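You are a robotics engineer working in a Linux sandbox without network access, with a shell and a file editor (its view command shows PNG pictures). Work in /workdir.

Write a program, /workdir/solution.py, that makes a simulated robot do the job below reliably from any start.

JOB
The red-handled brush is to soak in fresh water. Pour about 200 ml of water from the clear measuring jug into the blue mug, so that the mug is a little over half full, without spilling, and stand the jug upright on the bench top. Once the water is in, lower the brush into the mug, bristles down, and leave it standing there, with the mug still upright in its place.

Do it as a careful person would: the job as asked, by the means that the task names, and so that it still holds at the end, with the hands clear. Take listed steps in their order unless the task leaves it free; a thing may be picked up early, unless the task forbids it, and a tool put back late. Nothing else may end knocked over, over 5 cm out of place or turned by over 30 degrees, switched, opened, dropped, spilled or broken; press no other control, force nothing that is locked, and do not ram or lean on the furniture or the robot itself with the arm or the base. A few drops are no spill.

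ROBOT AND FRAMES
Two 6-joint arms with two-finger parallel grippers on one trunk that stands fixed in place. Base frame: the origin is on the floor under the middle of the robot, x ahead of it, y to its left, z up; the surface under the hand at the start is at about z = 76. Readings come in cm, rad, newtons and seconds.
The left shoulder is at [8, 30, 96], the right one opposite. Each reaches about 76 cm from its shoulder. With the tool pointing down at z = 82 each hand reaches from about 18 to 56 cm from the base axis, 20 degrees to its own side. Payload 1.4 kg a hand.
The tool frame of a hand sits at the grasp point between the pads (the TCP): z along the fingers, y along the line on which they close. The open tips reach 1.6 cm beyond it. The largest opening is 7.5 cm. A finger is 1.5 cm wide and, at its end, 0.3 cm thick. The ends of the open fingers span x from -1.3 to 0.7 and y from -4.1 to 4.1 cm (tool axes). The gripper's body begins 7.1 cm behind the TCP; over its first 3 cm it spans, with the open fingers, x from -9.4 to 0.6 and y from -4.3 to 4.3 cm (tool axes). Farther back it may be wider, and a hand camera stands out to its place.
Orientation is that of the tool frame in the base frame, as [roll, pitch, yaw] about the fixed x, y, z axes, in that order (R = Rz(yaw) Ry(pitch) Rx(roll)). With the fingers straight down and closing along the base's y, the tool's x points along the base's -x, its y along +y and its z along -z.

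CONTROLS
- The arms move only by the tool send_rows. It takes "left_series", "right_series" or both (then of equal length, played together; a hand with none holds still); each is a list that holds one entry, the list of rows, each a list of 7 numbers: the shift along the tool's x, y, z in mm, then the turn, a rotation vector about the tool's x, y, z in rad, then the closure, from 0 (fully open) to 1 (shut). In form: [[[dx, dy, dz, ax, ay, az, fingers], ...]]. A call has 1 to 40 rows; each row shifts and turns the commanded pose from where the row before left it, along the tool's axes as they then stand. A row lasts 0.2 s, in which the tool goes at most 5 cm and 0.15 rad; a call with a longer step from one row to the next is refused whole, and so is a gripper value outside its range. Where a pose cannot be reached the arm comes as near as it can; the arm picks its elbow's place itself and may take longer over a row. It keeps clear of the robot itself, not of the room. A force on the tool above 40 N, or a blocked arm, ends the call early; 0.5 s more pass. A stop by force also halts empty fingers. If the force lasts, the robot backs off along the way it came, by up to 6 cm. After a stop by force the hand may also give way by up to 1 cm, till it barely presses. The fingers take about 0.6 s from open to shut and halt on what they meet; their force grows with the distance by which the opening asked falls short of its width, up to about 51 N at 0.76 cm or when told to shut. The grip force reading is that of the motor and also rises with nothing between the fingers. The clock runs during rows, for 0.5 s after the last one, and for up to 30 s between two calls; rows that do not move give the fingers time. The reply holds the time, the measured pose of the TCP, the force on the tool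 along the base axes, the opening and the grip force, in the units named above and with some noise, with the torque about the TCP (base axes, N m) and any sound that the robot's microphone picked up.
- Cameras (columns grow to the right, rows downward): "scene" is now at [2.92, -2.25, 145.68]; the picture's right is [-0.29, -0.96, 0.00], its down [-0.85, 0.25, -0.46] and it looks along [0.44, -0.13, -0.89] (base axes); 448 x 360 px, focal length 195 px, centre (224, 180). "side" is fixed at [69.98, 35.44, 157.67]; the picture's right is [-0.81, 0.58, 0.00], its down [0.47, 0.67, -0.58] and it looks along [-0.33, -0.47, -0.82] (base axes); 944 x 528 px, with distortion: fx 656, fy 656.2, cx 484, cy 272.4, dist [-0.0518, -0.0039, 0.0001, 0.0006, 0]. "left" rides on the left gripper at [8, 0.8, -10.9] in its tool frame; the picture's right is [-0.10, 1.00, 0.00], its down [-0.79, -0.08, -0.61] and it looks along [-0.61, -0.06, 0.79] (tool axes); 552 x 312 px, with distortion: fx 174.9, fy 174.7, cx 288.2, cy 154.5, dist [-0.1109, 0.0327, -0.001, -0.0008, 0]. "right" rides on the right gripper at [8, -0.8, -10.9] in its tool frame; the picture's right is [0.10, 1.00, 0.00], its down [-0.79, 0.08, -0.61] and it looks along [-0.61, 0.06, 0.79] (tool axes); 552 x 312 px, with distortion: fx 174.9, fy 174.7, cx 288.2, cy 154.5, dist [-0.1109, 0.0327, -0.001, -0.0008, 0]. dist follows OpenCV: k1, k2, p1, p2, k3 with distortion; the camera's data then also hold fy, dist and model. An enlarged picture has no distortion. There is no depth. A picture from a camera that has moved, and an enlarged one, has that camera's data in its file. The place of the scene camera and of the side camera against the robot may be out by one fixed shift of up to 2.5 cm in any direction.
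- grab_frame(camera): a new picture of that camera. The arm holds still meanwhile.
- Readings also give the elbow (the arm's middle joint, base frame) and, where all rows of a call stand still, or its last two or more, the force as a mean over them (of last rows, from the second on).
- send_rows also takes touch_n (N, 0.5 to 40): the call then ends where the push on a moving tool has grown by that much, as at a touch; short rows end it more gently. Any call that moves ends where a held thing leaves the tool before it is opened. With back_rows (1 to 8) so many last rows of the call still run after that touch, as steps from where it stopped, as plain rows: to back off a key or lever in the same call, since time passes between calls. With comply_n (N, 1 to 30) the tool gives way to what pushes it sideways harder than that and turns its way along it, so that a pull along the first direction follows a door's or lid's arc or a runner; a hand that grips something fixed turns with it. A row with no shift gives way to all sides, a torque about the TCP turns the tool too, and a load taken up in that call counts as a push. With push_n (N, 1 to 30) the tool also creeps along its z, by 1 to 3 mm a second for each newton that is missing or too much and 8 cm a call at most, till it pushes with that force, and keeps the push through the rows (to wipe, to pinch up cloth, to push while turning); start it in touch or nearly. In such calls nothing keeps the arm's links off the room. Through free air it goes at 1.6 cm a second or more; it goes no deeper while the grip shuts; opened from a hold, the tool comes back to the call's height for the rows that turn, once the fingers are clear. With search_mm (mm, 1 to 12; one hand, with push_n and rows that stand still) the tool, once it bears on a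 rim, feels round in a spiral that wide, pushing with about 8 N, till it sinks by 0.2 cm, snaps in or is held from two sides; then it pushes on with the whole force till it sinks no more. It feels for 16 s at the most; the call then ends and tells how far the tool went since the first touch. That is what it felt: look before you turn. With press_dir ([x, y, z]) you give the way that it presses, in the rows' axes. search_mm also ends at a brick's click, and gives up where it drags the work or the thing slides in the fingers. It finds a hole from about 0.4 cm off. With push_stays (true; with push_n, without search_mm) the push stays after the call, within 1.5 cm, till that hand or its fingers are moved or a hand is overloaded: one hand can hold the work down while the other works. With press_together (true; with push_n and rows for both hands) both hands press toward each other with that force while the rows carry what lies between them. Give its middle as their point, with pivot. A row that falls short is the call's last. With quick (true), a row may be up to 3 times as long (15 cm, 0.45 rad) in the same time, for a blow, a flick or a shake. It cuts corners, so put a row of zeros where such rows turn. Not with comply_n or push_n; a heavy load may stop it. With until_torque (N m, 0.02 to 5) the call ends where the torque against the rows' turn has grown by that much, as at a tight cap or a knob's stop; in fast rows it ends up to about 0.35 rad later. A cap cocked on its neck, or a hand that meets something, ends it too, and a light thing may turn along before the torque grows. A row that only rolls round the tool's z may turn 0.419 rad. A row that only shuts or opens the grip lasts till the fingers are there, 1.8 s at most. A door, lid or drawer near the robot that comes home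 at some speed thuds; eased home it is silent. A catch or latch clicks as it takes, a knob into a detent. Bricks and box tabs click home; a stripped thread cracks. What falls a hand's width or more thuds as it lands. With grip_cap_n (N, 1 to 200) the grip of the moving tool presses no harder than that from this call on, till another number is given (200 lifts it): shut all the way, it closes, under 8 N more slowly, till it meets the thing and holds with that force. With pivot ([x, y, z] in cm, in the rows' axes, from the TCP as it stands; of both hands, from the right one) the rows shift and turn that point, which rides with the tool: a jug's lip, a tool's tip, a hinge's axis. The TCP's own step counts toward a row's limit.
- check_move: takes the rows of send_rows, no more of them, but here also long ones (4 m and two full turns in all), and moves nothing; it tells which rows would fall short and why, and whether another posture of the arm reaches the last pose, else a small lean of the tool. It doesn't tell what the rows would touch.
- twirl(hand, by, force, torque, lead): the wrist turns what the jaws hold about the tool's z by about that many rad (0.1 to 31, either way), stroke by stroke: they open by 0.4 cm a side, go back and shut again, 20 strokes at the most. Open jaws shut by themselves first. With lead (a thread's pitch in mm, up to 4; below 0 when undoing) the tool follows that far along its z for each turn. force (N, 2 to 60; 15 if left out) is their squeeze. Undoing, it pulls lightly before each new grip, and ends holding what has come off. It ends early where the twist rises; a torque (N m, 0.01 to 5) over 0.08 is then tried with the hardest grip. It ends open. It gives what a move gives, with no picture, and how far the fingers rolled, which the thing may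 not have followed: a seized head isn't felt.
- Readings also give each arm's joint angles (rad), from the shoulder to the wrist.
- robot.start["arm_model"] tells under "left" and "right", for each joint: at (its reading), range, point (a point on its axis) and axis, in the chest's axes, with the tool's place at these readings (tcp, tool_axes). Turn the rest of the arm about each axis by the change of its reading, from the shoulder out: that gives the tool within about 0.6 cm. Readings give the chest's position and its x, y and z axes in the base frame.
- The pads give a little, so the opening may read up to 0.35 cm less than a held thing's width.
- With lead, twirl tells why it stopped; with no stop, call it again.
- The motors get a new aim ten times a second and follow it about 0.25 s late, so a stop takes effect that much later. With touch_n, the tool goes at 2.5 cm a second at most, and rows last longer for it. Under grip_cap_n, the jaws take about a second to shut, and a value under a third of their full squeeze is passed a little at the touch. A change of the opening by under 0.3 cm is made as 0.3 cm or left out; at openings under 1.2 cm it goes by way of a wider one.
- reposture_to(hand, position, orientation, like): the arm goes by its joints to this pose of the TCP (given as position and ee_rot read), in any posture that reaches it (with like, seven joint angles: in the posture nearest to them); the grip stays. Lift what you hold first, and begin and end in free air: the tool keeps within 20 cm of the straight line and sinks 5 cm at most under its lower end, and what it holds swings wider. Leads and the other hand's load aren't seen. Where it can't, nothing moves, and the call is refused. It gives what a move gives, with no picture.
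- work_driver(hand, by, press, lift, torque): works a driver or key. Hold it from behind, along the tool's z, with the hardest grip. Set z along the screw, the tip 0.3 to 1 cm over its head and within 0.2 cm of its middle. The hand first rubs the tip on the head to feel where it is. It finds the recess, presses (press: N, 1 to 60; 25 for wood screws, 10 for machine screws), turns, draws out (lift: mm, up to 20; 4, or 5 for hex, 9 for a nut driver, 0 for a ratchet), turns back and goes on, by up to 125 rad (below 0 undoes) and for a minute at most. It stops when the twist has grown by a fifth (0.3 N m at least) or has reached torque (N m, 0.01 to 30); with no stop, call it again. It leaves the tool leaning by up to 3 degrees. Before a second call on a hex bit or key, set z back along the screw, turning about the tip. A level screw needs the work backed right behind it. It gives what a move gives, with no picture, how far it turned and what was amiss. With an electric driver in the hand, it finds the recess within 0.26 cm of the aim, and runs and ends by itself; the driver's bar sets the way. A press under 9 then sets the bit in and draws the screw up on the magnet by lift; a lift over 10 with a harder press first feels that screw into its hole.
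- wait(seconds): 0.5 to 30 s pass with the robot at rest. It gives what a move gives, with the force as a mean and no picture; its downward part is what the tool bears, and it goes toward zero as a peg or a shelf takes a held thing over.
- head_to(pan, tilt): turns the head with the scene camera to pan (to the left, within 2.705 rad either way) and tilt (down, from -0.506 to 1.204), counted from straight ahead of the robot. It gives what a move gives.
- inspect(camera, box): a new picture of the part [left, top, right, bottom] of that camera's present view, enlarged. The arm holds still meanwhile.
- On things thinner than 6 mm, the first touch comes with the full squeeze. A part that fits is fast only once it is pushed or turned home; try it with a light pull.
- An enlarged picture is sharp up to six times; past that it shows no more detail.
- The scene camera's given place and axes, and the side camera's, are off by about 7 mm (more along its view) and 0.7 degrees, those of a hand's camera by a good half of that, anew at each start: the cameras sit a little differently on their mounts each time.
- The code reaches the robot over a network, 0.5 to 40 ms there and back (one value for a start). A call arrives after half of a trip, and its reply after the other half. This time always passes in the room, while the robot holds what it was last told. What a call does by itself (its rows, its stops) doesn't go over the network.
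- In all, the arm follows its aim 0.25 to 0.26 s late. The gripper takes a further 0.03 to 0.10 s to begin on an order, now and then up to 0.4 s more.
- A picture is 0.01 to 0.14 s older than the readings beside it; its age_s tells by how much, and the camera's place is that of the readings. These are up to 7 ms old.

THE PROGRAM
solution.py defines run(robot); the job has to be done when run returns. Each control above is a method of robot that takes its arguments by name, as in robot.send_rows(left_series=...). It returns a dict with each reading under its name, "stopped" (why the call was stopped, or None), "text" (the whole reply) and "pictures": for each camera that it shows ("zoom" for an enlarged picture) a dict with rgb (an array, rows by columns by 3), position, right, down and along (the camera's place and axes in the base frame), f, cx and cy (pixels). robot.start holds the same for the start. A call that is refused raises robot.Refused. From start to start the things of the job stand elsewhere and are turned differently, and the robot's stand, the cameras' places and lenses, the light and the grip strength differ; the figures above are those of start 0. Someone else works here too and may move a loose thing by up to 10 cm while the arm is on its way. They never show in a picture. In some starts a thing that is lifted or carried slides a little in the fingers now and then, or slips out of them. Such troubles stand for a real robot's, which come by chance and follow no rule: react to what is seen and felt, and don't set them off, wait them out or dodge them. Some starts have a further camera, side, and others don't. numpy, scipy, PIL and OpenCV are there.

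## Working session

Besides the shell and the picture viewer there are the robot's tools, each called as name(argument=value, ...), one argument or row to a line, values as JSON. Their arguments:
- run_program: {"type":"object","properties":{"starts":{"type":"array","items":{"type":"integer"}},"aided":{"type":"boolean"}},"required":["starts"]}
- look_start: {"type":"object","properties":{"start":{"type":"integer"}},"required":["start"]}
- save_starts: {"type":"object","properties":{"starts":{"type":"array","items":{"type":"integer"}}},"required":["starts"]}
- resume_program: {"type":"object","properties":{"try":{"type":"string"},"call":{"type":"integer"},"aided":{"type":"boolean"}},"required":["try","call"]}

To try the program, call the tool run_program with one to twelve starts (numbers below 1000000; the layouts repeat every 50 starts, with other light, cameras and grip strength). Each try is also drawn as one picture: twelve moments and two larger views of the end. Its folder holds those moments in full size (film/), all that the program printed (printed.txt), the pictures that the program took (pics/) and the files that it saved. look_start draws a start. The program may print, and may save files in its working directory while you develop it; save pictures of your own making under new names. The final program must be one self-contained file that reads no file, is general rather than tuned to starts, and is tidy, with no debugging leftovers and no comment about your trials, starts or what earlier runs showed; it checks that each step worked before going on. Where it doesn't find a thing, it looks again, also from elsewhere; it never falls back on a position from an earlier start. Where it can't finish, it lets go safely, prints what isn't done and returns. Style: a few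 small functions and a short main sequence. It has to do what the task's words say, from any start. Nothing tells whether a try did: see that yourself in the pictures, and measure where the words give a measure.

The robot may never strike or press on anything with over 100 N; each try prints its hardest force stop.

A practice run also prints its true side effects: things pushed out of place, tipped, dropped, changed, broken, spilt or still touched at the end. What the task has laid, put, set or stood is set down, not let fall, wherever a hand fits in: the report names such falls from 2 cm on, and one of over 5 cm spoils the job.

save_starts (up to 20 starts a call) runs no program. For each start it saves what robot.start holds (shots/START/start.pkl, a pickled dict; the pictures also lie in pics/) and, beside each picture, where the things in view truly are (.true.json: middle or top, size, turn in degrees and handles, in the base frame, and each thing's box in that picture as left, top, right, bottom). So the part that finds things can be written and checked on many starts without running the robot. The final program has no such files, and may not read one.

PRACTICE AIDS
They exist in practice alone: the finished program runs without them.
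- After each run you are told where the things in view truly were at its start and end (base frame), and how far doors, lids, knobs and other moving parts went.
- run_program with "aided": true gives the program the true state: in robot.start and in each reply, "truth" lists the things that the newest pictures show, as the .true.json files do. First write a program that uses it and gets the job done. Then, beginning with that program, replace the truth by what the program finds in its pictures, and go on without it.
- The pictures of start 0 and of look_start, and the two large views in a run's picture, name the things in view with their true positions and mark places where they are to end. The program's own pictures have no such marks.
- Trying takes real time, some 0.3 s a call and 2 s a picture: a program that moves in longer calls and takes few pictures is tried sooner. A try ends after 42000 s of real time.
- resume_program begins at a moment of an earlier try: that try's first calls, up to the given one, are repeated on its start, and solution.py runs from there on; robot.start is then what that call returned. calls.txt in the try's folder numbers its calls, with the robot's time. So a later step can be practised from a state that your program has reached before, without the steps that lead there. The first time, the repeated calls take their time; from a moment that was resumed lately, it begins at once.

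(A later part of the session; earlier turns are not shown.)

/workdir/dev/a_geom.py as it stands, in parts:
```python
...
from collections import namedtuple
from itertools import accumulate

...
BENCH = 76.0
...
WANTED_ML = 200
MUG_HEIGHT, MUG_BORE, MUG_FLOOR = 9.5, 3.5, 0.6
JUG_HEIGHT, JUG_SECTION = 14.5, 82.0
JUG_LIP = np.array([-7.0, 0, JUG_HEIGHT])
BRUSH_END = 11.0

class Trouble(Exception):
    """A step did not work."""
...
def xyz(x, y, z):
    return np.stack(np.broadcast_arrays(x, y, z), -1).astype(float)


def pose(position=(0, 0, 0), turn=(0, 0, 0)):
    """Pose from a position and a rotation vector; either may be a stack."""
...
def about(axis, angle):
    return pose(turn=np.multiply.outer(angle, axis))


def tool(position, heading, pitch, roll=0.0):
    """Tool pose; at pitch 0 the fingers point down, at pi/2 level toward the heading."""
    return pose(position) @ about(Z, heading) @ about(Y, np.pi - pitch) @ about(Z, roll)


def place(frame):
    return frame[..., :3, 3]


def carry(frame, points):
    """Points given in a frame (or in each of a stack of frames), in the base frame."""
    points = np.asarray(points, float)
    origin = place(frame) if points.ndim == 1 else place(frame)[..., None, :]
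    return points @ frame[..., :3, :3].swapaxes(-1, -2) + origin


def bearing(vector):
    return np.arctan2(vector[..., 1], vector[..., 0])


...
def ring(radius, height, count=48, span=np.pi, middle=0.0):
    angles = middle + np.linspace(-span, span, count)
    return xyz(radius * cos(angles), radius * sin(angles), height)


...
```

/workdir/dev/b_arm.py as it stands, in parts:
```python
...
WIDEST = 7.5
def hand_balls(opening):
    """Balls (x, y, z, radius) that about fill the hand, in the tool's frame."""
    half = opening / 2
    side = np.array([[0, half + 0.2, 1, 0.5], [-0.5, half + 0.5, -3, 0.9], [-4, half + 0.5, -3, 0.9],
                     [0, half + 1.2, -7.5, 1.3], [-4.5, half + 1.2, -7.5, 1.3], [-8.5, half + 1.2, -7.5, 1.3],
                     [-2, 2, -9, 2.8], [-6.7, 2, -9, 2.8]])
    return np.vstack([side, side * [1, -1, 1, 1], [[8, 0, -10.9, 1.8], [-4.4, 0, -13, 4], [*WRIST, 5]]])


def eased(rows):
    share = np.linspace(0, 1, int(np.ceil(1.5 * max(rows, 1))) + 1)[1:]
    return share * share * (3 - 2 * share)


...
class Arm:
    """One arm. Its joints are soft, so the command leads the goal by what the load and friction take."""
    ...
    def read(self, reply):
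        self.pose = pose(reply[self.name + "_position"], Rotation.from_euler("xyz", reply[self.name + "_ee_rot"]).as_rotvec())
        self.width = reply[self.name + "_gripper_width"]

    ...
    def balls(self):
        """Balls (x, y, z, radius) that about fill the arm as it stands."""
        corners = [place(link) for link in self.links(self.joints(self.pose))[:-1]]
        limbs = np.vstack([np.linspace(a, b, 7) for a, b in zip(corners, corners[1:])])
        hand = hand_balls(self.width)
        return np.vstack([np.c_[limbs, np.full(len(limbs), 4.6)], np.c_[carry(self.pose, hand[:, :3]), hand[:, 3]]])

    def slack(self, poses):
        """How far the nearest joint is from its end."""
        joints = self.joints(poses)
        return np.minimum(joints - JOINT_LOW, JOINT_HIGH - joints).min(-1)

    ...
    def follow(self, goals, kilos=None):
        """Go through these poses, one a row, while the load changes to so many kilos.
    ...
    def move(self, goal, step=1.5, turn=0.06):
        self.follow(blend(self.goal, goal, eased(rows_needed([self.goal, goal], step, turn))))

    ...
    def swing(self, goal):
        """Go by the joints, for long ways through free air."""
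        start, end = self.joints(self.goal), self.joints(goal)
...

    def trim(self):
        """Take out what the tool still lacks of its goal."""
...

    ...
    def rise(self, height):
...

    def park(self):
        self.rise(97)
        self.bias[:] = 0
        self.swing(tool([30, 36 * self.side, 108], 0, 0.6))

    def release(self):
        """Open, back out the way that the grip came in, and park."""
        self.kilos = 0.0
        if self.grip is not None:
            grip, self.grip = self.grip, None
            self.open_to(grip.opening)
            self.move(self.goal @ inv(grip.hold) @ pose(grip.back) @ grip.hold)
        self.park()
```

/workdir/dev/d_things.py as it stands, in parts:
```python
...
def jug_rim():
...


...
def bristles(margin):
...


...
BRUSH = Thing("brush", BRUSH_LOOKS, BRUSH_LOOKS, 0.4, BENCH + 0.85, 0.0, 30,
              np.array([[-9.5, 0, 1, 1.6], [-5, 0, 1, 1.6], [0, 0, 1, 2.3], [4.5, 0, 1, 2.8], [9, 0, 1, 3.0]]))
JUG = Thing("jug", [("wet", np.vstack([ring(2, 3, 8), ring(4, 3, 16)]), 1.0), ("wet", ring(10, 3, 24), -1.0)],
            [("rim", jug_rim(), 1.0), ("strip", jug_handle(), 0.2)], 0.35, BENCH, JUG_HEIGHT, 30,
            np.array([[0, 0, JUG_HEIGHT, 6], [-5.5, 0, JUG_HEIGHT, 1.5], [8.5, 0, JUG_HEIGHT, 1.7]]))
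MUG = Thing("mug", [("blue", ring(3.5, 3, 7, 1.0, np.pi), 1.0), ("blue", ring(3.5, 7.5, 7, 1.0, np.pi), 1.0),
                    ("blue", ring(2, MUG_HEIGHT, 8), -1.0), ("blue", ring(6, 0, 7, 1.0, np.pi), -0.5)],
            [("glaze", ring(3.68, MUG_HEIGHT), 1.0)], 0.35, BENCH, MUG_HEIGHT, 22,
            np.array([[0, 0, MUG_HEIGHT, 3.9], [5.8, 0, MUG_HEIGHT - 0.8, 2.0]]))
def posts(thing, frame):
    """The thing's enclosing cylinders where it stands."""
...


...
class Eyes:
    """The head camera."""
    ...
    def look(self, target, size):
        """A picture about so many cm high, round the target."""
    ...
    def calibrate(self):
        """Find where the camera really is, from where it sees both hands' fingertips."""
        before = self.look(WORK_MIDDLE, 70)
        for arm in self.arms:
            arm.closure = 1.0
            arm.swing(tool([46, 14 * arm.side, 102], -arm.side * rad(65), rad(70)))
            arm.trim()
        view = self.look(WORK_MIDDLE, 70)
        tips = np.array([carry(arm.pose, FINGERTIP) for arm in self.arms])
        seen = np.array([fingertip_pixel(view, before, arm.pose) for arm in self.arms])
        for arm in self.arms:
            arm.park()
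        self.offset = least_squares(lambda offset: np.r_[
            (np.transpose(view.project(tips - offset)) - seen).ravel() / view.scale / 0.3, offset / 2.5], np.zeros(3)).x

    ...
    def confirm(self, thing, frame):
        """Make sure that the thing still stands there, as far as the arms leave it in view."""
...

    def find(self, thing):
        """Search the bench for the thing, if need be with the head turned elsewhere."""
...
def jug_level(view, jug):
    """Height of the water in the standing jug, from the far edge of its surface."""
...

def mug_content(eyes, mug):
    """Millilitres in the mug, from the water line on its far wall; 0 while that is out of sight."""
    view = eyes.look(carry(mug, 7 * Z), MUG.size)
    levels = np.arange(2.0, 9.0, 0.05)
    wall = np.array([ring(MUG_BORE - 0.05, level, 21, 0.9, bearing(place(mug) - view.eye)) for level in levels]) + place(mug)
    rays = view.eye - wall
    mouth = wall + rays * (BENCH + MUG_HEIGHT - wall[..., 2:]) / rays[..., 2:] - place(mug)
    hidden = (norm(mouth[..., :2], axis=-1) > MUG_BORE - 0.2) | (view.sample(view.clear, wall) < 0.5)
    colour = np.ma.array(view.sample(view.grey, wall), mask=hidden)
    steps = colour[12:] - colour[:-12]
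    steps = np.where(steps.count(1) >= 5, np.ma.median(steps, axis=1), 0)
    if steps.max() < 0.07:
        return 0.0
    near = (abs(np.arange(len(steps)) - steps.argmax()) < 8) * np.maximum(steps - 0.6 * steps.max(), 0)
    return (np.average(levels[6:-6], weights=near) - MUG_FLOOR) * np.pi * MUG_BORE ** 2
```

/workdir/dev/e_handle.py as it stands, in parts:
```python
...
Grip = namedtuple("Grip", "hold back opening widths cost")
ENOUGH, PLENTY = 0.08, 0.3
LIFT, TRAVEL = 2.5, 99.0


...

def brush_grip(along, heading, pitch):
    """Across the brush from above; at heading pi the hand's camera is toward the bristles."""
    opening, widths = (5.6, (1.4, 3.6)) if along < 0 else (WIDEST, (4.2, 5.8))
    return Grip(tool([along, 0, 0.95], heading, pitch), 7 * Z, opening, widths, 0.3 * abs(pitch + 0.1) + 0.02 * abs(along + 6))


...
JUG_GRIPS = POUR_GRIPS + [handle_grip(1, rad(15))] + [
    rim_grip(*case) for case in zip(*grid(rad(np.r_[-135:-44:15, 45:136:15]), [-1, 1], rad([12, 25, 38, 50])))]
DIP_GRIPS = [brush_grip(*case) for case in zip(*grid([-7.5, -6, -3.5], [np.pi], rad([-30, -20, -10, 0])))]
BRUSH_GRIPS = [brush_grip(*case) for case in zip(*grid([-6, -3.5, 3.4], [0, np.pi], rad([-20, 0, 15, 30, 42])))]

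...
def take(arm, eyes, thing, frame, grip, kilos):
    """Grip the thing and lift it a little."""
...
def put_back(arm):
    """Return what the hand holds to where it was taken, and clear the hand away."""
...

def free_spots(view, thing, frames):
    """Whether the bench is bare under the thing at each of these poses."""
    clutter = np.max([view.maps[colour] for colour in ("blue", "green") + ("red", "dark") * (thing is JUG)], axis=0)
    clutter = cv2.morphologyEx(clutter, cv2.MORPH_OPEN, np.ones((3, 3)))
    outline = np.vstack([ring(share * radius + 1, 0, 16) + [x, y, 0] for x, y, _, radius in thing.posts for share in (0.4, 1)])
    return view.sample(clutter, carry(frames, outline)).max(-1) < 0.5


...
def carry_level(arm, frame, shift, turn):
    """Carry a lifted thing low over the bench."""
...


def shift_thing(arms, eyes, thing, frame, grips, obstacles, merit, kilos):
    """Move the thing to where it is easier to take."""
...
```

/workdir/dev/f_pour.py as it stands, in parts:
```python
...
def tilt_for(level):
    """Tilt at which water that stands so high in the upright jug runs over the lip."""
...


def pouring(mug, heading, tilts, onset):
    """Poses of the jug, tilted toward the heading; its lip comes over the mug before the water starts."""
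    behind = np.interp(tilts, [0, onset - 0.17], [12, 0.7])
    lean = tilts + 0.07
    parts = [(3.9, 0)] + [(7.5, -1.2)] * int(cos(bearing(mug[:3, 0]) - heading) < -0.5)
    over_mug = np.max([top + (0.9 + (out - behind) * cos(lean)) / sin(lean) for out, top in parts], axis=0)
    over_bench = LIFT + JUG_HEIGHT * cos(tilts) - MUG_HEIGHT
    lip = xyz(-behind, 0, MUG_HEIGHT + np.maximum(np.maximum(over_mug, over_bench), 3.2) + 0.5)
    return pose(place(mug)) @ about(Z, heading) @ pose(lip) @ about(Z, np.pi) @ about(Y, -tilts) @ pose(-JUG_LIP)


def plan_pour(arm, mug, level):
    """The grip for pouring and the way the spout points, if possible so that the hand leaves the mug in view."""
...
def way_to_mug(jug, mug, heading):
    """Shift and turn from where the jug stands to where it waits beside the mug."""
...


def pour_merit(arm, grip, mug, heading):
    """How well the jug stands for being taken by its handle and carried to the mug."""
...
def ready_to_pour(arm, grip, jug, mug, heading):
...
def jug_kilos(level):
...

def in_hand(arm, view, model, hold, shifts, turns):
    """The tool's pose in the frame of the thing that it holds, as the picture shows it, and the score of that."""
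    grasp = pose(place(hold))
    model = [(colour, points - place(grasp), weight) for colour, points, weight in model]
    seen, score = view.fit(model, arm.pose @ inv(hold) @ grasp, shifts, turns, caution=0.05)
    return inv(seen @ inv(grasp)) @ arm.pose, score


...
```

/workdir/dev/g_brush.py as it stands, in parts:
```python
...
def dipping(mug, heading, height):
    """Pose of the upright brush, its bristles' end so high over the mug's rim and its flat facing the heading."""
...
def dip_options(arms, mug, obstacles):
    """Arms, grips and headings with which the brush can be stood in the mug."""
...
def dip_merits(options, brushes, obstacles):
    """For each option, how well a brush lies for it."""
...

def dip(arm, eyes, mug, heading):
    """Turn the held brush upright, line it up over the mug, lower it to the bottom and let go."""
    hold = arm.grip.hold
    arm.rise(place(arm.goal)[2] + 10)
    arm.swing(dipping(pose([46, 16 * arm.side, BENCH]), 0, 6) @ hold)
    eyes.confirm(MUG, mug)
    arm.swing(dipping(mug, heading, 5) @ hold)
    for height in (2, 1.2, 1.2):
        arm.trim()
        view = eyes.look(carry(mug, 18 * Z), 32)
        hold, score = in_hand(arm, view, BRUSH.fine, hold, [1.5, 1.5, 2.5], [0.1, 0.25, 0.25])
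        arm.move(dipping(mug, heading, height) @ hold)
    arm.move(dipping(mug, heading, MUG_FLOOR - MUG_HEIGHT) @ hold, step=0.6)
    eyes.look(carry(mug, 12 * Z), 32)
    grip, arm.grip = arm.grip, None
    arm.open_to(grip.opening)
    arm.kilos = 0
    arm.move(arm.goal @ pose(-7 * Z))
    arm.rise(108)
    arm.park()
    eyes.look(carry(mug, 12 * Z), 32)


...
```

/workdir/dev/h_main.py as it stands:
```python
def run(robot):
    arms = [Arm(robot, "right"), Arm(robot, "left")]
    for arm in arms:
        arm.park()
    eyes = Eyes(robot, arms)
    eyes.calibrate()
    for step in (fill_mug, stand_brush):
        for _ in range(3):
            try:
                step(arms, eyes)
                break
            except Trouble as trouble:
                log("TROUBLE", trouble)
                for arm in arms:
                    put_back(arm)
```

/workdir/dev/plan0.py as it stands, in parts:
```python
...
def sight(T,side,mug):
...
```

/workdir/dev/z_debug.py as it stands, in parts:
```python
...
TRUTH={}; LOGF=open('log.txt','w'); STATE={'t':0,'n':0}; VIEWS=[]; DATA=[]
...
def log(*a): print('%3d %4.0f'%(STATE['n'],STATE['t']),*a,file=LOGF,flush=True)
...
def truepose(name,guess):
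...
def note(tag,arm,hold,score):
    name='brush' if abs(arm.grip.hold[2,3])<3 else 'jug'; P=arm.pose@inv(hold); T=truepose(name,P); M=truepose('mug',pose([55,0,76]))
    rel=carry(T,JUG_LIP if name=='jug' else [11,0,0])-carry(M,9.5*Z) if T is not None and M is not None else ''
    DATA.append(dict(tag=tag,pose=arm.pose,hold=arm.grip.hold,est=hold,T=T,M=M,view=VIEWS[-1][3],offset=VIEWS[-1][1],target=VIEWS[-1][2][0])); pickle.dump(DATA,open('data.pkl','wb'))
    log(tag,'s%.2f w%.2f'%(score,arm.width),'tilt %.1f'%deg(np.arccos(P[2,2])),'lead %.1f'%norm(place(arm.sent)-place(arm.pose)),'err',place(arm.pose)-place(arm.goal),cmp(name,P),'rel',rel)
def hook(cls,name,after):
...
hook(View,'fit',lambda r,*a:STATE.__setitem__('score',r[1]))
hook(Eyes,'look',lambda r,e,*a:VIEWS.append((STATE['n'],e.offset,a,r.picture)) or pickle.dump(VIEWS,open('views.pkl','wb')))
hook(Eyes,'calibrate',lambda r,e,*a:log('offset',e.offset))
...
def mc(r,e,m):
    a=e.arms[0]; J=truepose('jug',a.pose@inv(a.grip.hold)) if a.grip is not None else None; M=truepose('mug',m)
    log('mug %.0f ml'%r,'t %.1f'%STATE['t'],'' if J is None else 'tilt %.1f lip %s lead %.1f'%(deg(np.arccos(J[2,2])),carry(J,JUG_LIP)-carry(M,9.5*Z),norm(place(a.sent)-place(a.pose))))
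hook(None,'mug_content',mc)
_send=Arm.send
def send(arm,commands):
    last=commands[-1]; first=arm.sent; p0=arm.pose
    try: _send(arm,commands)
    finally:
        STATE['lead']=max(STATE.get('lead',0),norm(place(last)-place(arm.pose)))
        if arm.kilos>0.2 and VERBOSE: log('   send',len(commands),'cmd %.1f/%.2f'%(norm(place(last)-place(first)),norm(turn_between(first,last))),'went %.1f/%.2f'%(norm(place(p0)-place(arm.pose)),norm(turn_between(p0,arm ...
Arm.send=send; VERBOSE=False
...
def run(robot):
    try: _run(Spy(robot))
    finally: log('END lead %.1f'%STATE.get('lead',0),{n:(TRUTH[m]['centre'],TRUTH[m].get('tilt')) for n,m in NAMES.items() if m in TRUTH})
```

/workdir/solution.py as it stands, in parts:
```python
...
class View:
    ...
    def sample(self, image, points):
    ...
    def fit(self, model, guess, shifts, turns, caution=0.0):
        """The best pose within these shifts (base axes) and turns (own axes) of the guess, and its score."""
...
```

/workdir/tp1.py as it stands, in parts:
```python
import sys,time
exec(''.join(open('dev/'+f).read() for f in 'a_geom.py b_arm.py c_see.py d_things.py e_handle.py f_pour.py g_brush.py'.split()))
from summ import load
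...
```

View /workdir/pics/m1.png

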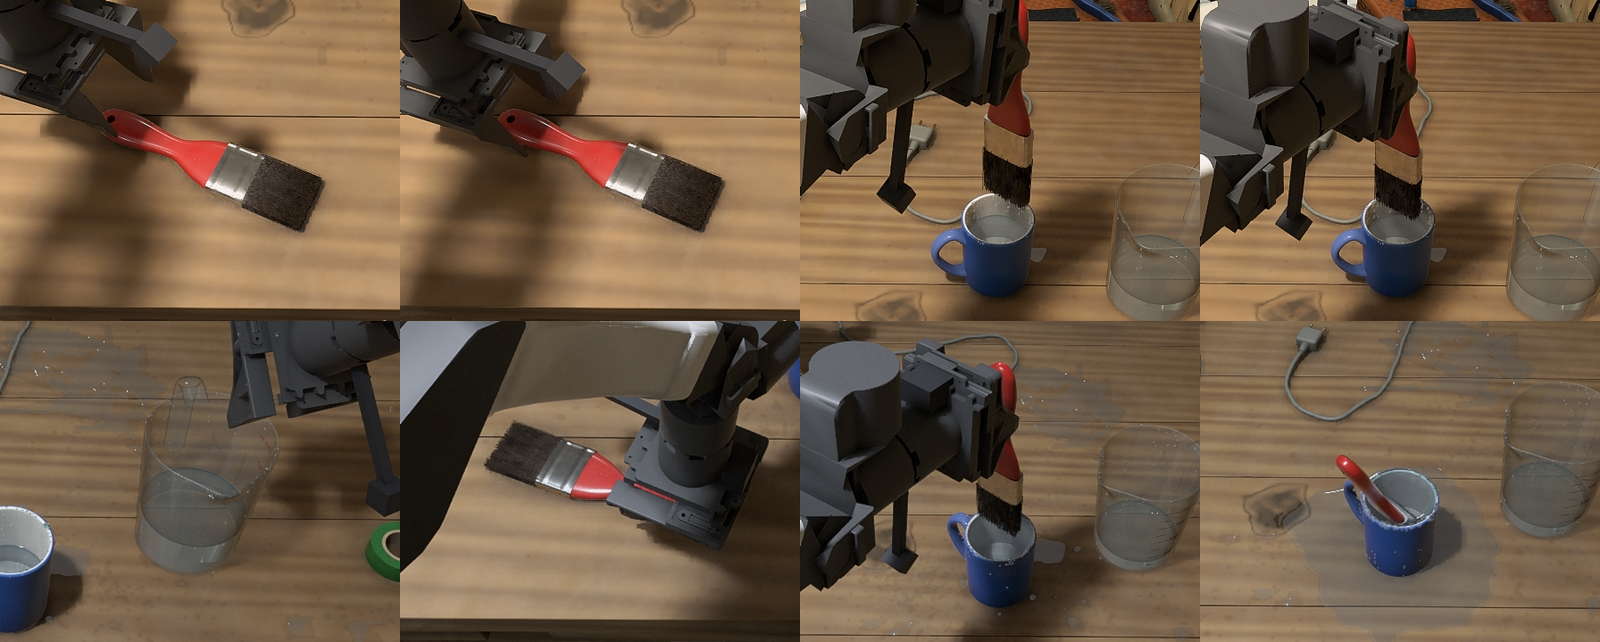

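```bash
cd /workdir; cat > ed.py <<'EOF'
def sub(f,a,b,n=1):
    f='dev/'+f; s=open(f).read(); assert s.count(a)>=1,(f,a); open(f,'w').write(s.replace(a,b) if n==0 else s.replace(a,b,n))
def cut(f,a,b,new):
    f='dev/'+f; s=open(f).read(); i=s.index(a); j=len(s) if b is None else s.index(b,i); open(f,'w').write(s[:i]+new+s[j:])
EOF
python - <<'EOF'
from ed import *
sub('a_geom.py',"from itertools","from contextlib import contextmanager\nfrom itertools")
cut('b_arm.py',"    side = np.array([[0, half","    return np.vstack([side","""    side = np.array([[0, half + 0.2, 1, 0.5], [-0.5, half, -3, 0.9], [-4, half, -3, 0.9], [0, half - 0.3, -7.5, 1.3],
                     [-4.5, half - 0.3, -7.5, 1.3], [-8.5, half - 0.3, -7.5, 1.3], [-2, 2, -9, 2.8], [-6.7, 2, -9, 2.8]])
""")
sub('b_arm.py',"np.c_[carry(self.pose, hand[:, :3]), hand[:, 3]]","np.c_[carry(self.pose, hand[:, :3]), hand[:, 3] + 0.5]")
cut('d_things.py',"def mug_content(",None,'''def mug_content(eyes, mug):
    """Millilitres in the mug, from the water line on its far wall; 0 while that is out of sight."""
    view = eyes.look(carry(mug, 7 * Z), MUG.size)
    levels = np.arange(1.5, 9.3, 0.05)
    wall = np.array([ring(MUG_BORE - 0.05, level, 25, 0.9, bearing(place(mug) - view.eye)) for level in levels]) + place(mug)
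    rays = view.eye - wall
    mouth = wall + rays * (BENCH + MUG_HEIGHT - wall[..., 2:]) / rays[..., 2:] - place(mug)
    shown = (norm(mouth[..., :2], axis=-1) < MUG_BORE - 0.2) & (view.sample(view.clear, wall) > 0.5)
    colour = view.sample(view.grey, wall)
    steps = (colour[:-12] - colour[12:]) * (shown[:-12] & shown[12:])
    edges = levels[6:-6][steps.argmax(0)][steps.max(0) > 0.08]
    line = edges[abs(edges - np.median(edges)) < 0.6] if len(edges) else []
    return (np.mean(line) - MUG_FLOOR) * np.pi * MUG_BORE ** 2 if len(line) >= 9 else 0.0


''')
sub('e_handle.py','''def brush_grip(along, heading, pitch):
    """Across the brush from above; at heading pi the hand's camera is toward the bristles."""
    opening, widths = (5.6, (1.4, 3.6)) if along < 0 else (WIDEST, (4.2, 5.8))
    return Grip(tool([along, 0, 0.95], heading, pitch), 7 * Z, opening, widths, 0.3 * abs(pitch + 0.1) + 0.02 * abs(along + 6))
''','''def brush_grip(along, heading, pitch, lean):
    """Across the brush from above; at heading pi the hand's camera is toward the bristles."""
    opening, widths = (5.6, (1.4, 3.6)) if along < 0 else (WIDEST, (4.2, 5.8))
    hold = about(X, lean) @ tool([along, 0, 0.95 + abs(lean)], heading, pitch)
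    return Grip(hold, carry(about(X, lean), 7 * Z), opening, widths, 0.3 * abs(pitch + 0.1) + 0.02 * abs(along + 6) + 2 * abs(lean))
''')
sub('e_handle.py',"rad([-30, -20, -10, 0])))]","rad([-30, -20, -10, 0]), [0]))]")
sub('e_handle.py',"rad([-20, 0, 15, 30, 42])))]","rad([-20, 0, 15, 30, 42]), [-0.22, 0, 0.22]))]")
sub('e_handle.py',"""    arm.trim()
    check_hold(arm, thing)


def check_hold(arm, thing):
    if not arm.grip.widths[0] < arm.width < arm.grip.widths[1]:
        raise Trouble(f"the {thing.name} is not in the fingers")
""","""    arm.trim()
    check_hold(arm, thing)


def check_hold(arm, thing):
    if not arm.grip.widths[0] < arm.width < arm.grip.widths[1]:
        raise Trouble(f"the {thing.name} does not sit in the fingers as it should")
""")
cut('f_pour.py',"def in_hand(",None,'''def in_hand(arm, view, model, hold, shift, turns):
    """The tool's pose in the frame of the thing that it holds, as the picture shows it, and the score of that."""
    grasp = pose(place(hold))
    model = [(colour, points - place(grasp), weight) for colour, points, weight in model]
    seen, score = view.fit(model, arm.pose @ inv(hold) @ grasp, [shift] * 3, turns, caution=0.025 * shift ** 2)
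    return inv(seen @ inv(grasp)) @ arm.pose, score


def jug_in_hand(arm, eyes, hold):
    rim = jug_rim()
    out = 0.25 * (rim * [1, 1, 0] / norm(rim[:, :2], axis=1, keepdims=True) + Z)
    view = eyes.look(carry(arm.pose @ inv(hold), [-1, 0, JUG_HEIGHT - 1]), JUG.size)
    model = [("rim", rim, 0.7), ("wall", rim - out, 0.3), ("wall", rim + out, -0.3)]
    hold, score = in_hand(arm, view, model, hold, 1.8, [0.14, 0.24, 0.22])
    if score < 0.2 or norm(place(hold) - place(arm.grip.hold)) > 2.0:
        raise Trouble("the jug has slid in the fingers")
    check_hold(arm, JUG)
    return hold


def aim_spout(arm, eyes, mug, heading, tilt, onset):
    """Tilt the jug so far, its lip toward the mug's middle; returns how it sits in the hand."""
    eyes.confirm(MUG, mug)
    hold, shares = jug_in_hand(arm, eyes, arm.grip.hold), eased(16)
    arm.follow(pose(np.outer(1.5 * shares, Z)) @ pouring(mug, heading, shares * tilt, onset) @ hold)
    arm.trim()
    hold = jug_in_hand(arm, eyes, hold)
    eyes.confirm(MUG, mug)
    arm.move(pouring(mug, heading, tilt, onset) @ hold)
    return hold


def pour(arm, eyes, mug, heading, level, amount):
    """Keep tilting, so that the stream never thins to a dribble, till the mug holds enough; returns how much."""
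    onset, last = tilt_for(level), tilt_for(level - (WANTED_ML - amount) / JUG_SECTION)
    tilt, step, before, kilos = onset - 0.26, 0.35, amount, arm.kilos + amount / 1000
    hold = aim_spout(arm, eyes, mug, heading, tilt, onset)
    while amount < WANTED_ML - 18 and tilt < last + 0.12:
        check_hold(arm, JUG)
        tilts = np.linspace(tilt, tilt + step, int(step / 0.08) + 2)[1:]
        arm.follow(pouring(mug, heading, tilts, onset) @ hold, kilos - amount / 1000)
        tilt += step
        amount = mug_content(eyes, mug) or np.interp(tilt - 0.06, [onset, last], [before, WANTED_ML])
        step = np.clip((WANTED_ML - amount) / 3400, 0.012, 0.03)
    arm.follow(pouring(mug, heading, tilt - np.array([0.13, 0.24, 0.32, 0.36]), onset) @ hold, kilos - amount / 1000)
    return amount


def fill_mug(arms, eyes):
    """Returns whether the mug holds the water and the jug stands on the bench again."""
    arm, poured = arms[0], 0.0
    for _ in range(ROUNDS):
        with recovery(arms):
            mug, jug = eyes.find(MUG), eyes.find(JUG)
            level, amount = jug_level(eyes.close, jug), mug_content(eyes, mug) or poured
            if amount > WANTED_ML - 28:
                print(f"The mug holds about {amount:.0f} ml and the jug stands on the bench.")
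                return True
            grip, heading = plan_pour(arm, mug, level)
            if ready_to_pour(arm, grip, jug, mug, heading):
                take(arm, eyes, JUG, jug, grip, jug_kilos(level))
                arm.grip = grip._replace(widths=(arm.width - 0.08, arm.width + 0.08))
                carry_level(arm, jug, *way_to_mug(jug, mug, heading))
                poured = pour(arm, eyes, mug, heading, level, amount)
                put_back(arm)
            else:
                merit = pour_merit(arm, grip, mug, heading)
                shift_thing([arm], eyes, JUG, jug, JUG_GRIPS, posts(MUG, mug), merit, jug_kilos(level))
    return False


''')
sub('f_pour.py',"[12, 0.7]","[12, 0.5]")
sub('e_handle.py',"LIFT, TRAVEL = 2.5, 99.0","LIFT, TRAVEL = 2.5, 99.0\nROUNDS = 14")
sub('e_handle.py',"def free_spots(",'''@contextmanager
def recovery(arms):
    """If a step fails, set down what the hands hold and clear them away for a new look."""
    try:
        yield
    except Trouble as trouble:
        print(f"Step failed: {trouble}.")
        for arm in arms:
            for _ in range(4):
                with suppress(Trouble):
                    put_back(arm)
                    break


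def free_spots(''')
sub('a_geom.py',"import contextmanager","import contextmanager, suppress")
cut('g_brush.py',"def dip(",None,'''def line_up(arm, eyes, mug, heading, hold):
    """Bring the bristles just over the middle of the mug; returns how the brush sits in the hand."""
    for height, pivot in ((2.5, 0.7), (1.2, 0.2), (1.2, 0.1)):
        arm.trim()
        hold, score = in_hand(arm, eyes.look(carry(mug, 18 * Z), 32), BRUSH.fine, hold, 1.8, [0.1, pivot, 0.2])
        goal = dipping(mug, heading, height) @ hold
        if score < 0.18 or arm.slack(goal) < 0.03:
            raise Trouble("the brush has slid in the fingers")
        arm.move(goal)
    return hold


def dip(arm, eyes, mug, heading):
    """Turn the held brush upright, lower it to the bottom of the mug and let go."""
    hold = arm.grip.hold
    arm.rise(place(arm.goal)[2] + 10)
    arm.swing(dipping(pose([46, 16 * arm.side, BENCH]), 0, 6) @ hold)
    eyes.confirm(MUG, mug)
    arm.swing(dipping(mug, heading, 5) @ hold)
    for aside in (0, 0.7, -0.7):
        hold = pose(aside * Y) @ line_up(arm, eyes, mug, heading, hold)
        arm.move(dipping(mug, heading, 1.0) @ hold)
        arm.move(dipping(mug, heading, -2.0) @ hold, step=0.6)
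        if place(arm.pose)[2] - place(arm.goal)[2] < 1.0:
            break
        arm.move(dipping(mug, heading, 3) @ hold)
    else:
        raise Trouble("the brush catches on the mug's rim")
    arm.move(dipping(mug, heading, MUG_FLOOR - MUG_HEIGHT) @ hold, step=0.6)
    arm.grip = arm.grip._replace(back=-7 * arm.grip.hold[:3, 2])
    arm.release(108)


def brush_in_mug(eyes, mug):
    """Whether the red handle rises out of the mug."""
    model = [("red", xyz(0, 0, np.arange(4, 11.5, 0.5)), 1.0)]
    _, score = eyes.look(carry(mug, 14 * Z), 32).fit(model, mug @ pose(MUG_HEIGHT * Z), [2, 2, 0], [0.5, 0.5, 0])
    return score > 0.6


def stand_brush(arms, eyes):
    """Returns whether the brush stands in the upright mug."""
    dipped = False
    for _ in range(ROUNDS):
        with recovery(arms):
            mug = eyes.find(MUG)
            if dipped and brush_in_mug(eyes, mug):
                print("The brush stands in the mug.")
                return True
            jug, brush = eyes.find(JUG), eyes.find(BRUSH)
            obstacles = np.vstack([posts(MUG, mug), posts(JUG, jug)])
            options = dip_options(arms, mug, obstacles)
            merits = dip_merits(options, brush, obstacles)
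            if merits.max() > 1.5:
                arm, grip, _, heading = options[merits.argmax()]
                take(arm, eyes, BRUSH, brush, grip, BRUSH_KILOS)
                dipped = True
                dip(arm, eyes, mug, heading)
            else:
                shift_thing(arms, eyes, BRUSH, brush, BRUSH_GRIPS, obstacles,
                            lambda brushes: dip_merits(options, brushes, obstacles).max(0), BRUSH_KILOS)
    return False


''')
sub('a_geom.py',"BRUSH_END = 11.0","BRUSH_END, BRUSH_KILOS = 11.0, 0.07")
sub('b_arm.py',"""    def park(self):
        self.rise(97)""","""    def park(self, height=97):
        self.rise(height)""")
sub('b_arm.py',"def release(self):","def release(self, height=97):")
sub('b_arm.py',"@ grip.hold)\n        self.park()","@ grip.hold)\n        self.park(height)")
open('dev/h_main.py','w').write('''def get_ready(arms, eyes):
    """Returns whether the camera's place is known."""
    for _ in range(3):
        with recovery(arms):
            for arm in arms:
                arm.park()
            eyes.calibrate()
            return True
    return False


def run(robot):
    arms = [Arm(robot, "right"), Arm(robot, "left")]
    eyes = Eyes(robot, arms)
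    if not (get_ready(arms, eyes) and fill_mug(arms, eyes)):
        print("Not done: pouring 200 ml into the mug and standing the jug on the bench; the brush is not in the mug.")
    elif not stand_brush(arms, eyes):
        print("Not done: the water is in the mug, but the brush does not stand in it.")
''')
sub('z_debug.py',"_send=Arm.send","""hook(None,'brush_in_mug',lambda r,*a:log('in mug',r,'s%.2f'%STATE['score']))
print=lambda *a,**k:(__import__('builtins').print(*a,**k),log('PRINT',*a) if not k else 0)
_send=Arm.send""")
sub('z_debug.py',"""hook(Eyes,'look',lambda r,e,*a:VIEWS.append((STATE['n'],e.offset,a,r.picture)) or pickle.dump(VIEWS,open('views.pkl','wb')))""","""hook(Eyes,'look',lambda r,e,*a:VIEWS.append((STATE['n'],e.offset,a,r.picture)))""")
sub('z_debug.py',"; pickle.dump(DATA,open('data.pkl','wb'))","")
sub('z_debug.py',"    finally: log('END","    finally: pickle.dump(VIEWS,open('views.pkl','wb')); pickle.dump(DATA,open('data.pkl','wb')); log('END")
sub('z_debug.py',"M=truepose('mug',m)\n","M=truepose('mug',m) if J is not None else None\n")
sub('z_debug.py',"        if arm.kilos>0.2 and VERBOSE","        if 0<arm.kilos<0.1 and place(arm.goal)[2]<104 and abs(arm.goal[2,2])<.6 and place(last)[2]<place(first)[2]-2: log('   down err',place(arm.pose)-place(arm.goal),'z %.1f'%place(arm.goal)[2],{m:TRUTH[m]['centre'] for m in ('mug','dusting brush') if m in TRUTH})\n        if arm.kilos>0.2 and VERBOSE")
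EOF
./mkd.sh z_debug.py; python -m pyflakes solution.py 2>/dev/null | head; timeout 550 python tp1.py | grep -i "trouble\|fail\|^48\|^9 "
```

```text
9 g15 105 r rim108/25 e0.30 (44,-22,-66) | [l x-6 a15 e0.32 (48,14,-96)] l x-6 a-10 h-44 m2.9 t1.5
48 g15 100 | [l x-6 a42 e0.27 (48,18,-105)] l x-6 a-10 h-31 m2.9 t1.6
```

run_program(
  starts=[27,7,48,10,38,0],
  aided=true,
)

```text
start 27: the program ran to its end; ended at 159 s after 104 calls; force stops 0; side effects: none; picture: runs/026_start27/film.png
truly, at the start (base frame, cm): measuring jug middle [54.6, -16.7, 83.2], turned -21.0 degrees; mug middle [54.4, 0.4, 80.7], turned 52.0 degrees; wooden bench top top [73.0, 30.0, 76.0], turned -90.0 degrees; dusting brush middle [40.9, 20.4, 76.8], turned 70.0 degrees; insulating tape middle [59.0, -40.0, 76.9], turned -90.0 degrees; right bench drawer middle [50.4, -6.0, 63.6], slid to 0.0 (shut 0.0, open 34.0); black speed dial middle [84.0, 31.5, 91.8], turned to 0.0 degrees (shut 0.0, open 135.0)
truly, at the end (base frame, cm): measuring jug middle [54.5, -16.7, 83.2], turned -3.0 degrees; mug middle [54.4, 0.4, 80.7], turned 52.0 degrees; wooden bench top top [73.0, 30.0, 76.0], turned -90.0 degrees; dusting brush middle [51.3, 0.6, 86.9], turned -40.0 degrees; insulating tape middle [59.0, -40.0, 76.9], turned -90.0 degrees
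truly, parts that move: right bench drawer slides from 0 (shut) to 340 (open) mm: 0 at the start, 0 to 0 on the way, 0 at the end; black speed dial turns from 0 (shut) to 135 (open) degrees: 0 at the start, 0 to 0 on the way, 0 at the end
The mug holds about 195 ml and the jug stands on the bench.
The brush stands in the mug.

start 7: the program ran to its end; ended at 224 s after 177 calls; force stops 0; side effects: something was spilt; picture: runs/026_start7/film.png
truly, at the start (base frame, cm): measuring jug middle [48.4, -25.9, 83.2], turned -142.0 degrees; mug middle [69.9, 8.8, 80.7], turned 171.0 degrees; wooden bench top top [78.0, 30.0, 76.0], turned -90.0 degrees; dusting brush middle [53.1, 5.2, 76.8], turned -75.0 degrees; insulating tape middle [64.0, -40.0, 76.9], turned -90.0 degrees; right bench drawer middle [55.4, -6.0, 63.6], slid to 0.0 (shut 0.0, open 34.0)
truly, at the end (base frame, cm): measuring jug middle [60.8, -16.3, 83.2], turned -42.0 degrees; mug middle [69.9, 9.3, 80.7], turned 172.0 degrees; wooden bench top top [78.0, 30.0, 76.0], turned -90.0 degrees; dusting brush middle [53.1, 5.2, 76.8], turned -75.0 degrees
truly, parts that move: right bench drawer slides from 0 (shut) to 340 (open) mm: 0 at the start, 0 to 0 on the way, 0 at the end; black speed dial turns from 0 (shut) to 135 (open) degrees: 0 at the start, 0 to 0 on the way, 0 at the end
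Step failed: the right arm stopped short: stopped in row 4 (right hand): the arm was blocked; the commanded pose is now the measured one.
Step failed: the right arm stopped short: stopped in row 26 (right hand): the arm was blocked; the commanded pose is now the measured one.
Step failed: the mug is out of reach.
Step failed: the mug is out of reach.
Step failed: the mug is out of reach.
Step failed: the mug is out of reach.
Step failed: the mug is out of reach.
Step failed: the mug is out of reach.
Step failed: the mug is out of reach.
Step failed: the mug is out of reach.
Step failed: the mug is out of reach.
Step failed: the mug is out of reach.
Step failed: the mug is out of reach.
Not done: pouring 200 ml into the mug and standing the jug on the bench; the brush is not in the mug.

start 48: the program ran to its end; ended at 708 s after 402 calls; force stops 0; side effects: none; picture: runs/026_start48/film.png
truly, at the start (base frame, cm): measuring jug middle [51.3, -18.3, 83.2], turned -141.0 degrees; mug middle [60.2, 2.4, 80.7], turned -74.0 degrees; wooden bench top top [78.0, 30.0, 76.0], turned -90.0 degrees; dusting brush middle [61.4, 13.5, 76.8], turned -177.0 degrees; insulating tape middle [64.0, -40.0, 76.9], turned -90.0 degrees; right bench drawer middle [55.4, -6.0, 63.6], slid to 0.0 (shut 0.0, open 34.0)
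truly, at the end (base frame, cm): measuring jug middle [63.7, -23.0, 83.2], turned -77.0 degrees; mug middle [60.2, 2.5, 80.7], turned -74.0 degrees; wooden bench top top [78.0, 30.0, 76.0], turned -90.0 degrees; dusting brush middle [61.4, 13.5, 76.8], turned -177.0 degrees
truly, parts that move: right bench drawer slides from 0 (shut) to 340 (open) mm: 0 at the start, 0 to 0 on the way, 0 at the end
Step failed: the right arm stopped short: stopped in row 4 (right hand): the arm was blocked; the commanded pose is now the measured one.
Step failed: the right arm stopped short: stopped in row 26 (right hand): the arm was blocked; the commanded pose is now the measured one.
Step failed: the right arm stopped short: stopped in row 3 (right hand): the arm was blocked; the commanded pose is now the measured one.
Step failed: the right arm stopped short: stopped in row 26 (right hand): the arm was blocked; the commanded pose is now the measured one.
Step failed: the right arm stopped short: stopped in row 3 (right hand): the arm was blocked; the commanded pose is now the measured one.
Step failed: the right arm stopped short: stopped in row 10 (right hand): the arm was blocked; the commanded pose is now the measured one.
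Step failed: the right arm stopped short: stopped in row 3 (right hand): the arm was blocked; the commanded pose is now the measured one.
Step failed: the right arm stopped short: stopped in row 3 (right hand): the arm was blocked; the commanded pose is now the measured one.
Step failed: the right arm stopped short: stopped in row 3 (right hand): the arm was blocked; the commanded pose is now the measured one.
Step failed: the right arm stopped short: stopped in row 26 (right hand): the arm was blocked; the commanded pose is now the measured one.
Step failed: the right arm stopped short: stopped in row 10 (right hand): the arm was blocked; the commanded pose is now the measured one.
Step failed: the right arm stopped short: stopped in row 3 (right hand): the arm was blocked; the commanded pose is now the measured one.
Step failed: the right arm stopped short: stopped in row 26 (right hand): the arm was blocked; the commanded pose is now the measured one.
Not done: pouring 200 ml into the mug and standing the jug on the bench; the brush is not in the mug.

start 10: the program ran to its end; ended at 240 s after 155 calls; force stops 0; side effects: none; picture: runs/026_start10/film.png
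truly, at the start (base frame, cm): measuring jug middle [59.8, -25.5, 83.2], turned -37.0 degrees; mug middle [64.3, -5.2, 80.7], turned -141.0 degrees; wooden bench top top [73.0, 25.0, 76.0], turned -90.0 degrees; dusting brush middle [48.4, 7.3, 76.8], turned -9.0 degrees; insulating tape middle [59.0, -45.0, 76.9], turned -90.0 degrees; right bench drawer middle [50.4, -11.0, 63.6], slid to 0.0 (shut 0.0, open 34.0); left bench drawer middle [50.4, 61.0, 63.6], slid to 0.0 (shut 0.0, open 34.0); swing knob middle [76.5, 51.5, 95.5], slid to 0.0 (shut 0.0, open 0.8); white fan head middle [80.5, 44.0, 92.0], turned -152.0 degrees; white guard nut middle [80.5, 44.0, 84.6], turned -152.0 degrees; rear fan guard middle [80.5, 44.0, 80.9], turned -152.0 degrees; motor shaft middle [80.5, 44.0, 80.6], turned to 0.0 degrees (shut 0.0, open 360.0); black speed dial middle [84.0, 26.5, 91.8], turned to 0.0 degrees (shut 0.0, open 135.0)
truly, at the end (base frame, cm): measuring jug middle [60.2, -22.5, 83.2], turned -73.0 degrees; mug middle [64.3, -5.2, 80.7], turned -141.0 degrees; wooden bench top top [73.0, 25.0, 76.0], turned -90.0 degrees; dusting brush middle [63.6, -2.5, 86.8], turned -38.0 degrees; insulating tape middle [59.0, -45.0, 76.9], turned -90.0 degrees
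truly, parts that move: right bench drawer slides from 0 (shut) to 340 (open) mm: 0 at the start, 0 to 0 on the way, 0 at the end; left bench drawer slides from 0 (shut) to 340 (open) mm: 0 at the start, 0 to 0 on the way, 0 at the end; swing knob slides from 0 (shut) to 8 (open) mm: 0 at the start, 0 to 0 on the way, 0 at the end; motor shaft turns from 0 (shut) to 360 (open) degrees: 0 at the start, 0 to 0 on the way, 0 at the end; black speed dial turns from 0 (shut) to 135 (open) degrees: 0 at the start, 0 to 0 on the way, 0 at the end; neck bracket turns from 0 (shut) to 35 (open) degrees: -0 at the start, -0 to -0 on the way, -0 at the end
The mug holds about 199 ml and the jug stands on the bench.
The brush stands in the mug.

start 38: the program ran to its end; ended at 263 s after 167 calls; force stops 0; side effects: none; picture: runs/026_start38/film.png
truly, at the start (base frame, cm): measuring jug middle [67.2, -25.7, 83.2], turned -114.0 degrees; mug middle [70.5, 1.4, 80.7], turned -61.0 degrees; wooden bench top top [78.0, 25.0, 76.0], turned -90.0 degrees; dusting brush middle [50.1, 1.4, 76.8], turned -127.0 degrees; insulating tape middle [64.0, -45.0, 76.9], turned -90.0 degrees; right bench drawer middle [55.4, -11.0, 63.6], slid to 0.0 (shut 0.0, open 34.0); left bench drawer middle [55.4, 61.0, 63.6], slid to 0.0 (shut 0.0, open 34.0)
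truly, at the end (base frame, cm): measuring jug middle [67.0, -25.6, 83.2], turned -109.0 degrees; mug middle [70.5, 1.4, 80.7], turned -60.0 degrees; wooden bench top top [78.0, 25.0, 76.0], turned -90.0 degrees; dusting brush middle [67.5, 4.5, 86.9], turned -37.0 degrees
truly, parts that move: right bench drawer slides from 0 (shut) to 340 (open) mm: 0 at the start, 0 to 0 on the way, 0 at the end; left bench drawer slides from 0 (shut) to 340 (open) mm: 0 at the start, 0 to 0 on the way, 0 at the end; black speed dial turns from 0 (shut) to 135 (open) degrees: 0 at the start, 0 to 0 on the way, 0 at the end; tilt ratchet turns from 0 (shut) to 20 (open) degrees: -0 at the start, -0 to -0 on the way, -0 at the end; neck bracket turns from 0 (shut) to 35 (open) degrees: -0 at the start, -0 to -0 on the way, -0 at the end
The mug holds about 209 ml and the jug stands on the bench.
Step failed: the brush is no longer where it was.
Step failed: the brush is no longer where it was.
The brush stands in the mug.

start 0: the program ran to its end; ended at 1144 s after 764 calls; force stops 0; side effects: none; picture: runs/026_start0/film.png
truly, at the start (base frame, cm): measuring jug middle [48.2, -16.4, 83.2], turned 23.0 degrees; mug middle [58.1, 1.5, 80.7], turned -159.0 degrees; wooden bench top top [73.0, 25.0, 76.0], turned -90.0 degrees; dusting brush middle [53.0, 12.0, 76.8], turned -180.0 degrees; insulating tape middle [59.0, -45.0, 76.9], turned -90.0 degrees; right bench drawer middle [50.4, -11.0, 63.6], slid to 0.0 (shut 0.0, open 34.0); left bench drawer middle [50.4, 61.0, 63.6], slid to 0.0 (shut 0.0, open 34.0); swing knob middle [76.5, 51.5, 95.5], slid to 0.0 (shut 0.0, open 0.8); white fan head middle [80.5, 44.0, 92.0], turned -152.0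 degrees; white guard nut middle [80.5, 44.0, 84.6], turned -152.0 degrees; rear fan guard middle [80.5, 44.0, 80.9], turned -152.0 degrees; motor shaft middle [80.5, 44.0, 80.6], turned to 0.0 degrees (shut 0.0, open 360.0); black speed dial middle [84.0, 26.5, 91.8], turned to 0.0 degrees (shut 0.0, open 135.0)
truly, at the end (base frame, cm): measuring jug middle [61.5, -19.6, 83.2], turned -67.0 degrees; mug middle [58.2, 1.5, 80.7], turned -158.0 degrees; wooden bench top top [73.0, 25.0, 76.0], turned -90.0 degrees; dusting brush middle [62.2, 1.1, 86.9], turned 155.0 degrees; insulating tape middle [59.0, -45.0, 76.9], turned -90.0 degrees
truly, parts that move: right bench drawer slides from 0 (shut) to 340 (open) mm: 0 at the start, 0 to 0 on the way, 0 at the end; left bench drawer slides from 0 (shut) to 340 (open) mm: 0 at the start, 0 to 0 on the way, 0 at the end; swing knob slides from 0 (shut) to 8 (open) mm: 0 at the start, 0 to 0 on the way, 0 at the end; motor shaft turns from 0 (shut) to 360 (open) degrees: 0 at the start, 0 to 0 on the way, 0 at the end; black speed dial turns from 0 (shut) to 135 (open) degrees: 0 at the start, 0 to 0 on the way, 0 at the end; neck bracket turns from 0 (shut) to 35 (open) degrees: -0 at the start, -0 to -0 on the way, -0 at the end
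The mug holds about 192 ml and the jug stands on the bench.
Step failed: the brush catches on the mug's rim.
Step failed: the left arm stopped short: stopped in row 10 (left hand): the held thing left the tool; the commanded pose is now the measured one.
Step failed: the brush catches on the mug's rim.
Step failed: the brush catches on the mug's rim.
Step failed: the brush catches on the mug's rim.
Step failed: the brush catches on the mug's rim.
Step failed: the brush catches on the mug's rim.
Step failed: the left arm stopped short: stopped in row 10 (left hand): the held thing left the tool; the commanded pose is now the measured one.
Step failed: the left arm stopped short: stopped in row 8 (left hand): the held thing left the tool; the commanded pose is now the measured one.
Step failed: the brush catches on the mug's rim.
Step failed: the brush catches on the mug's rim.
The brush stands in the mug.
```

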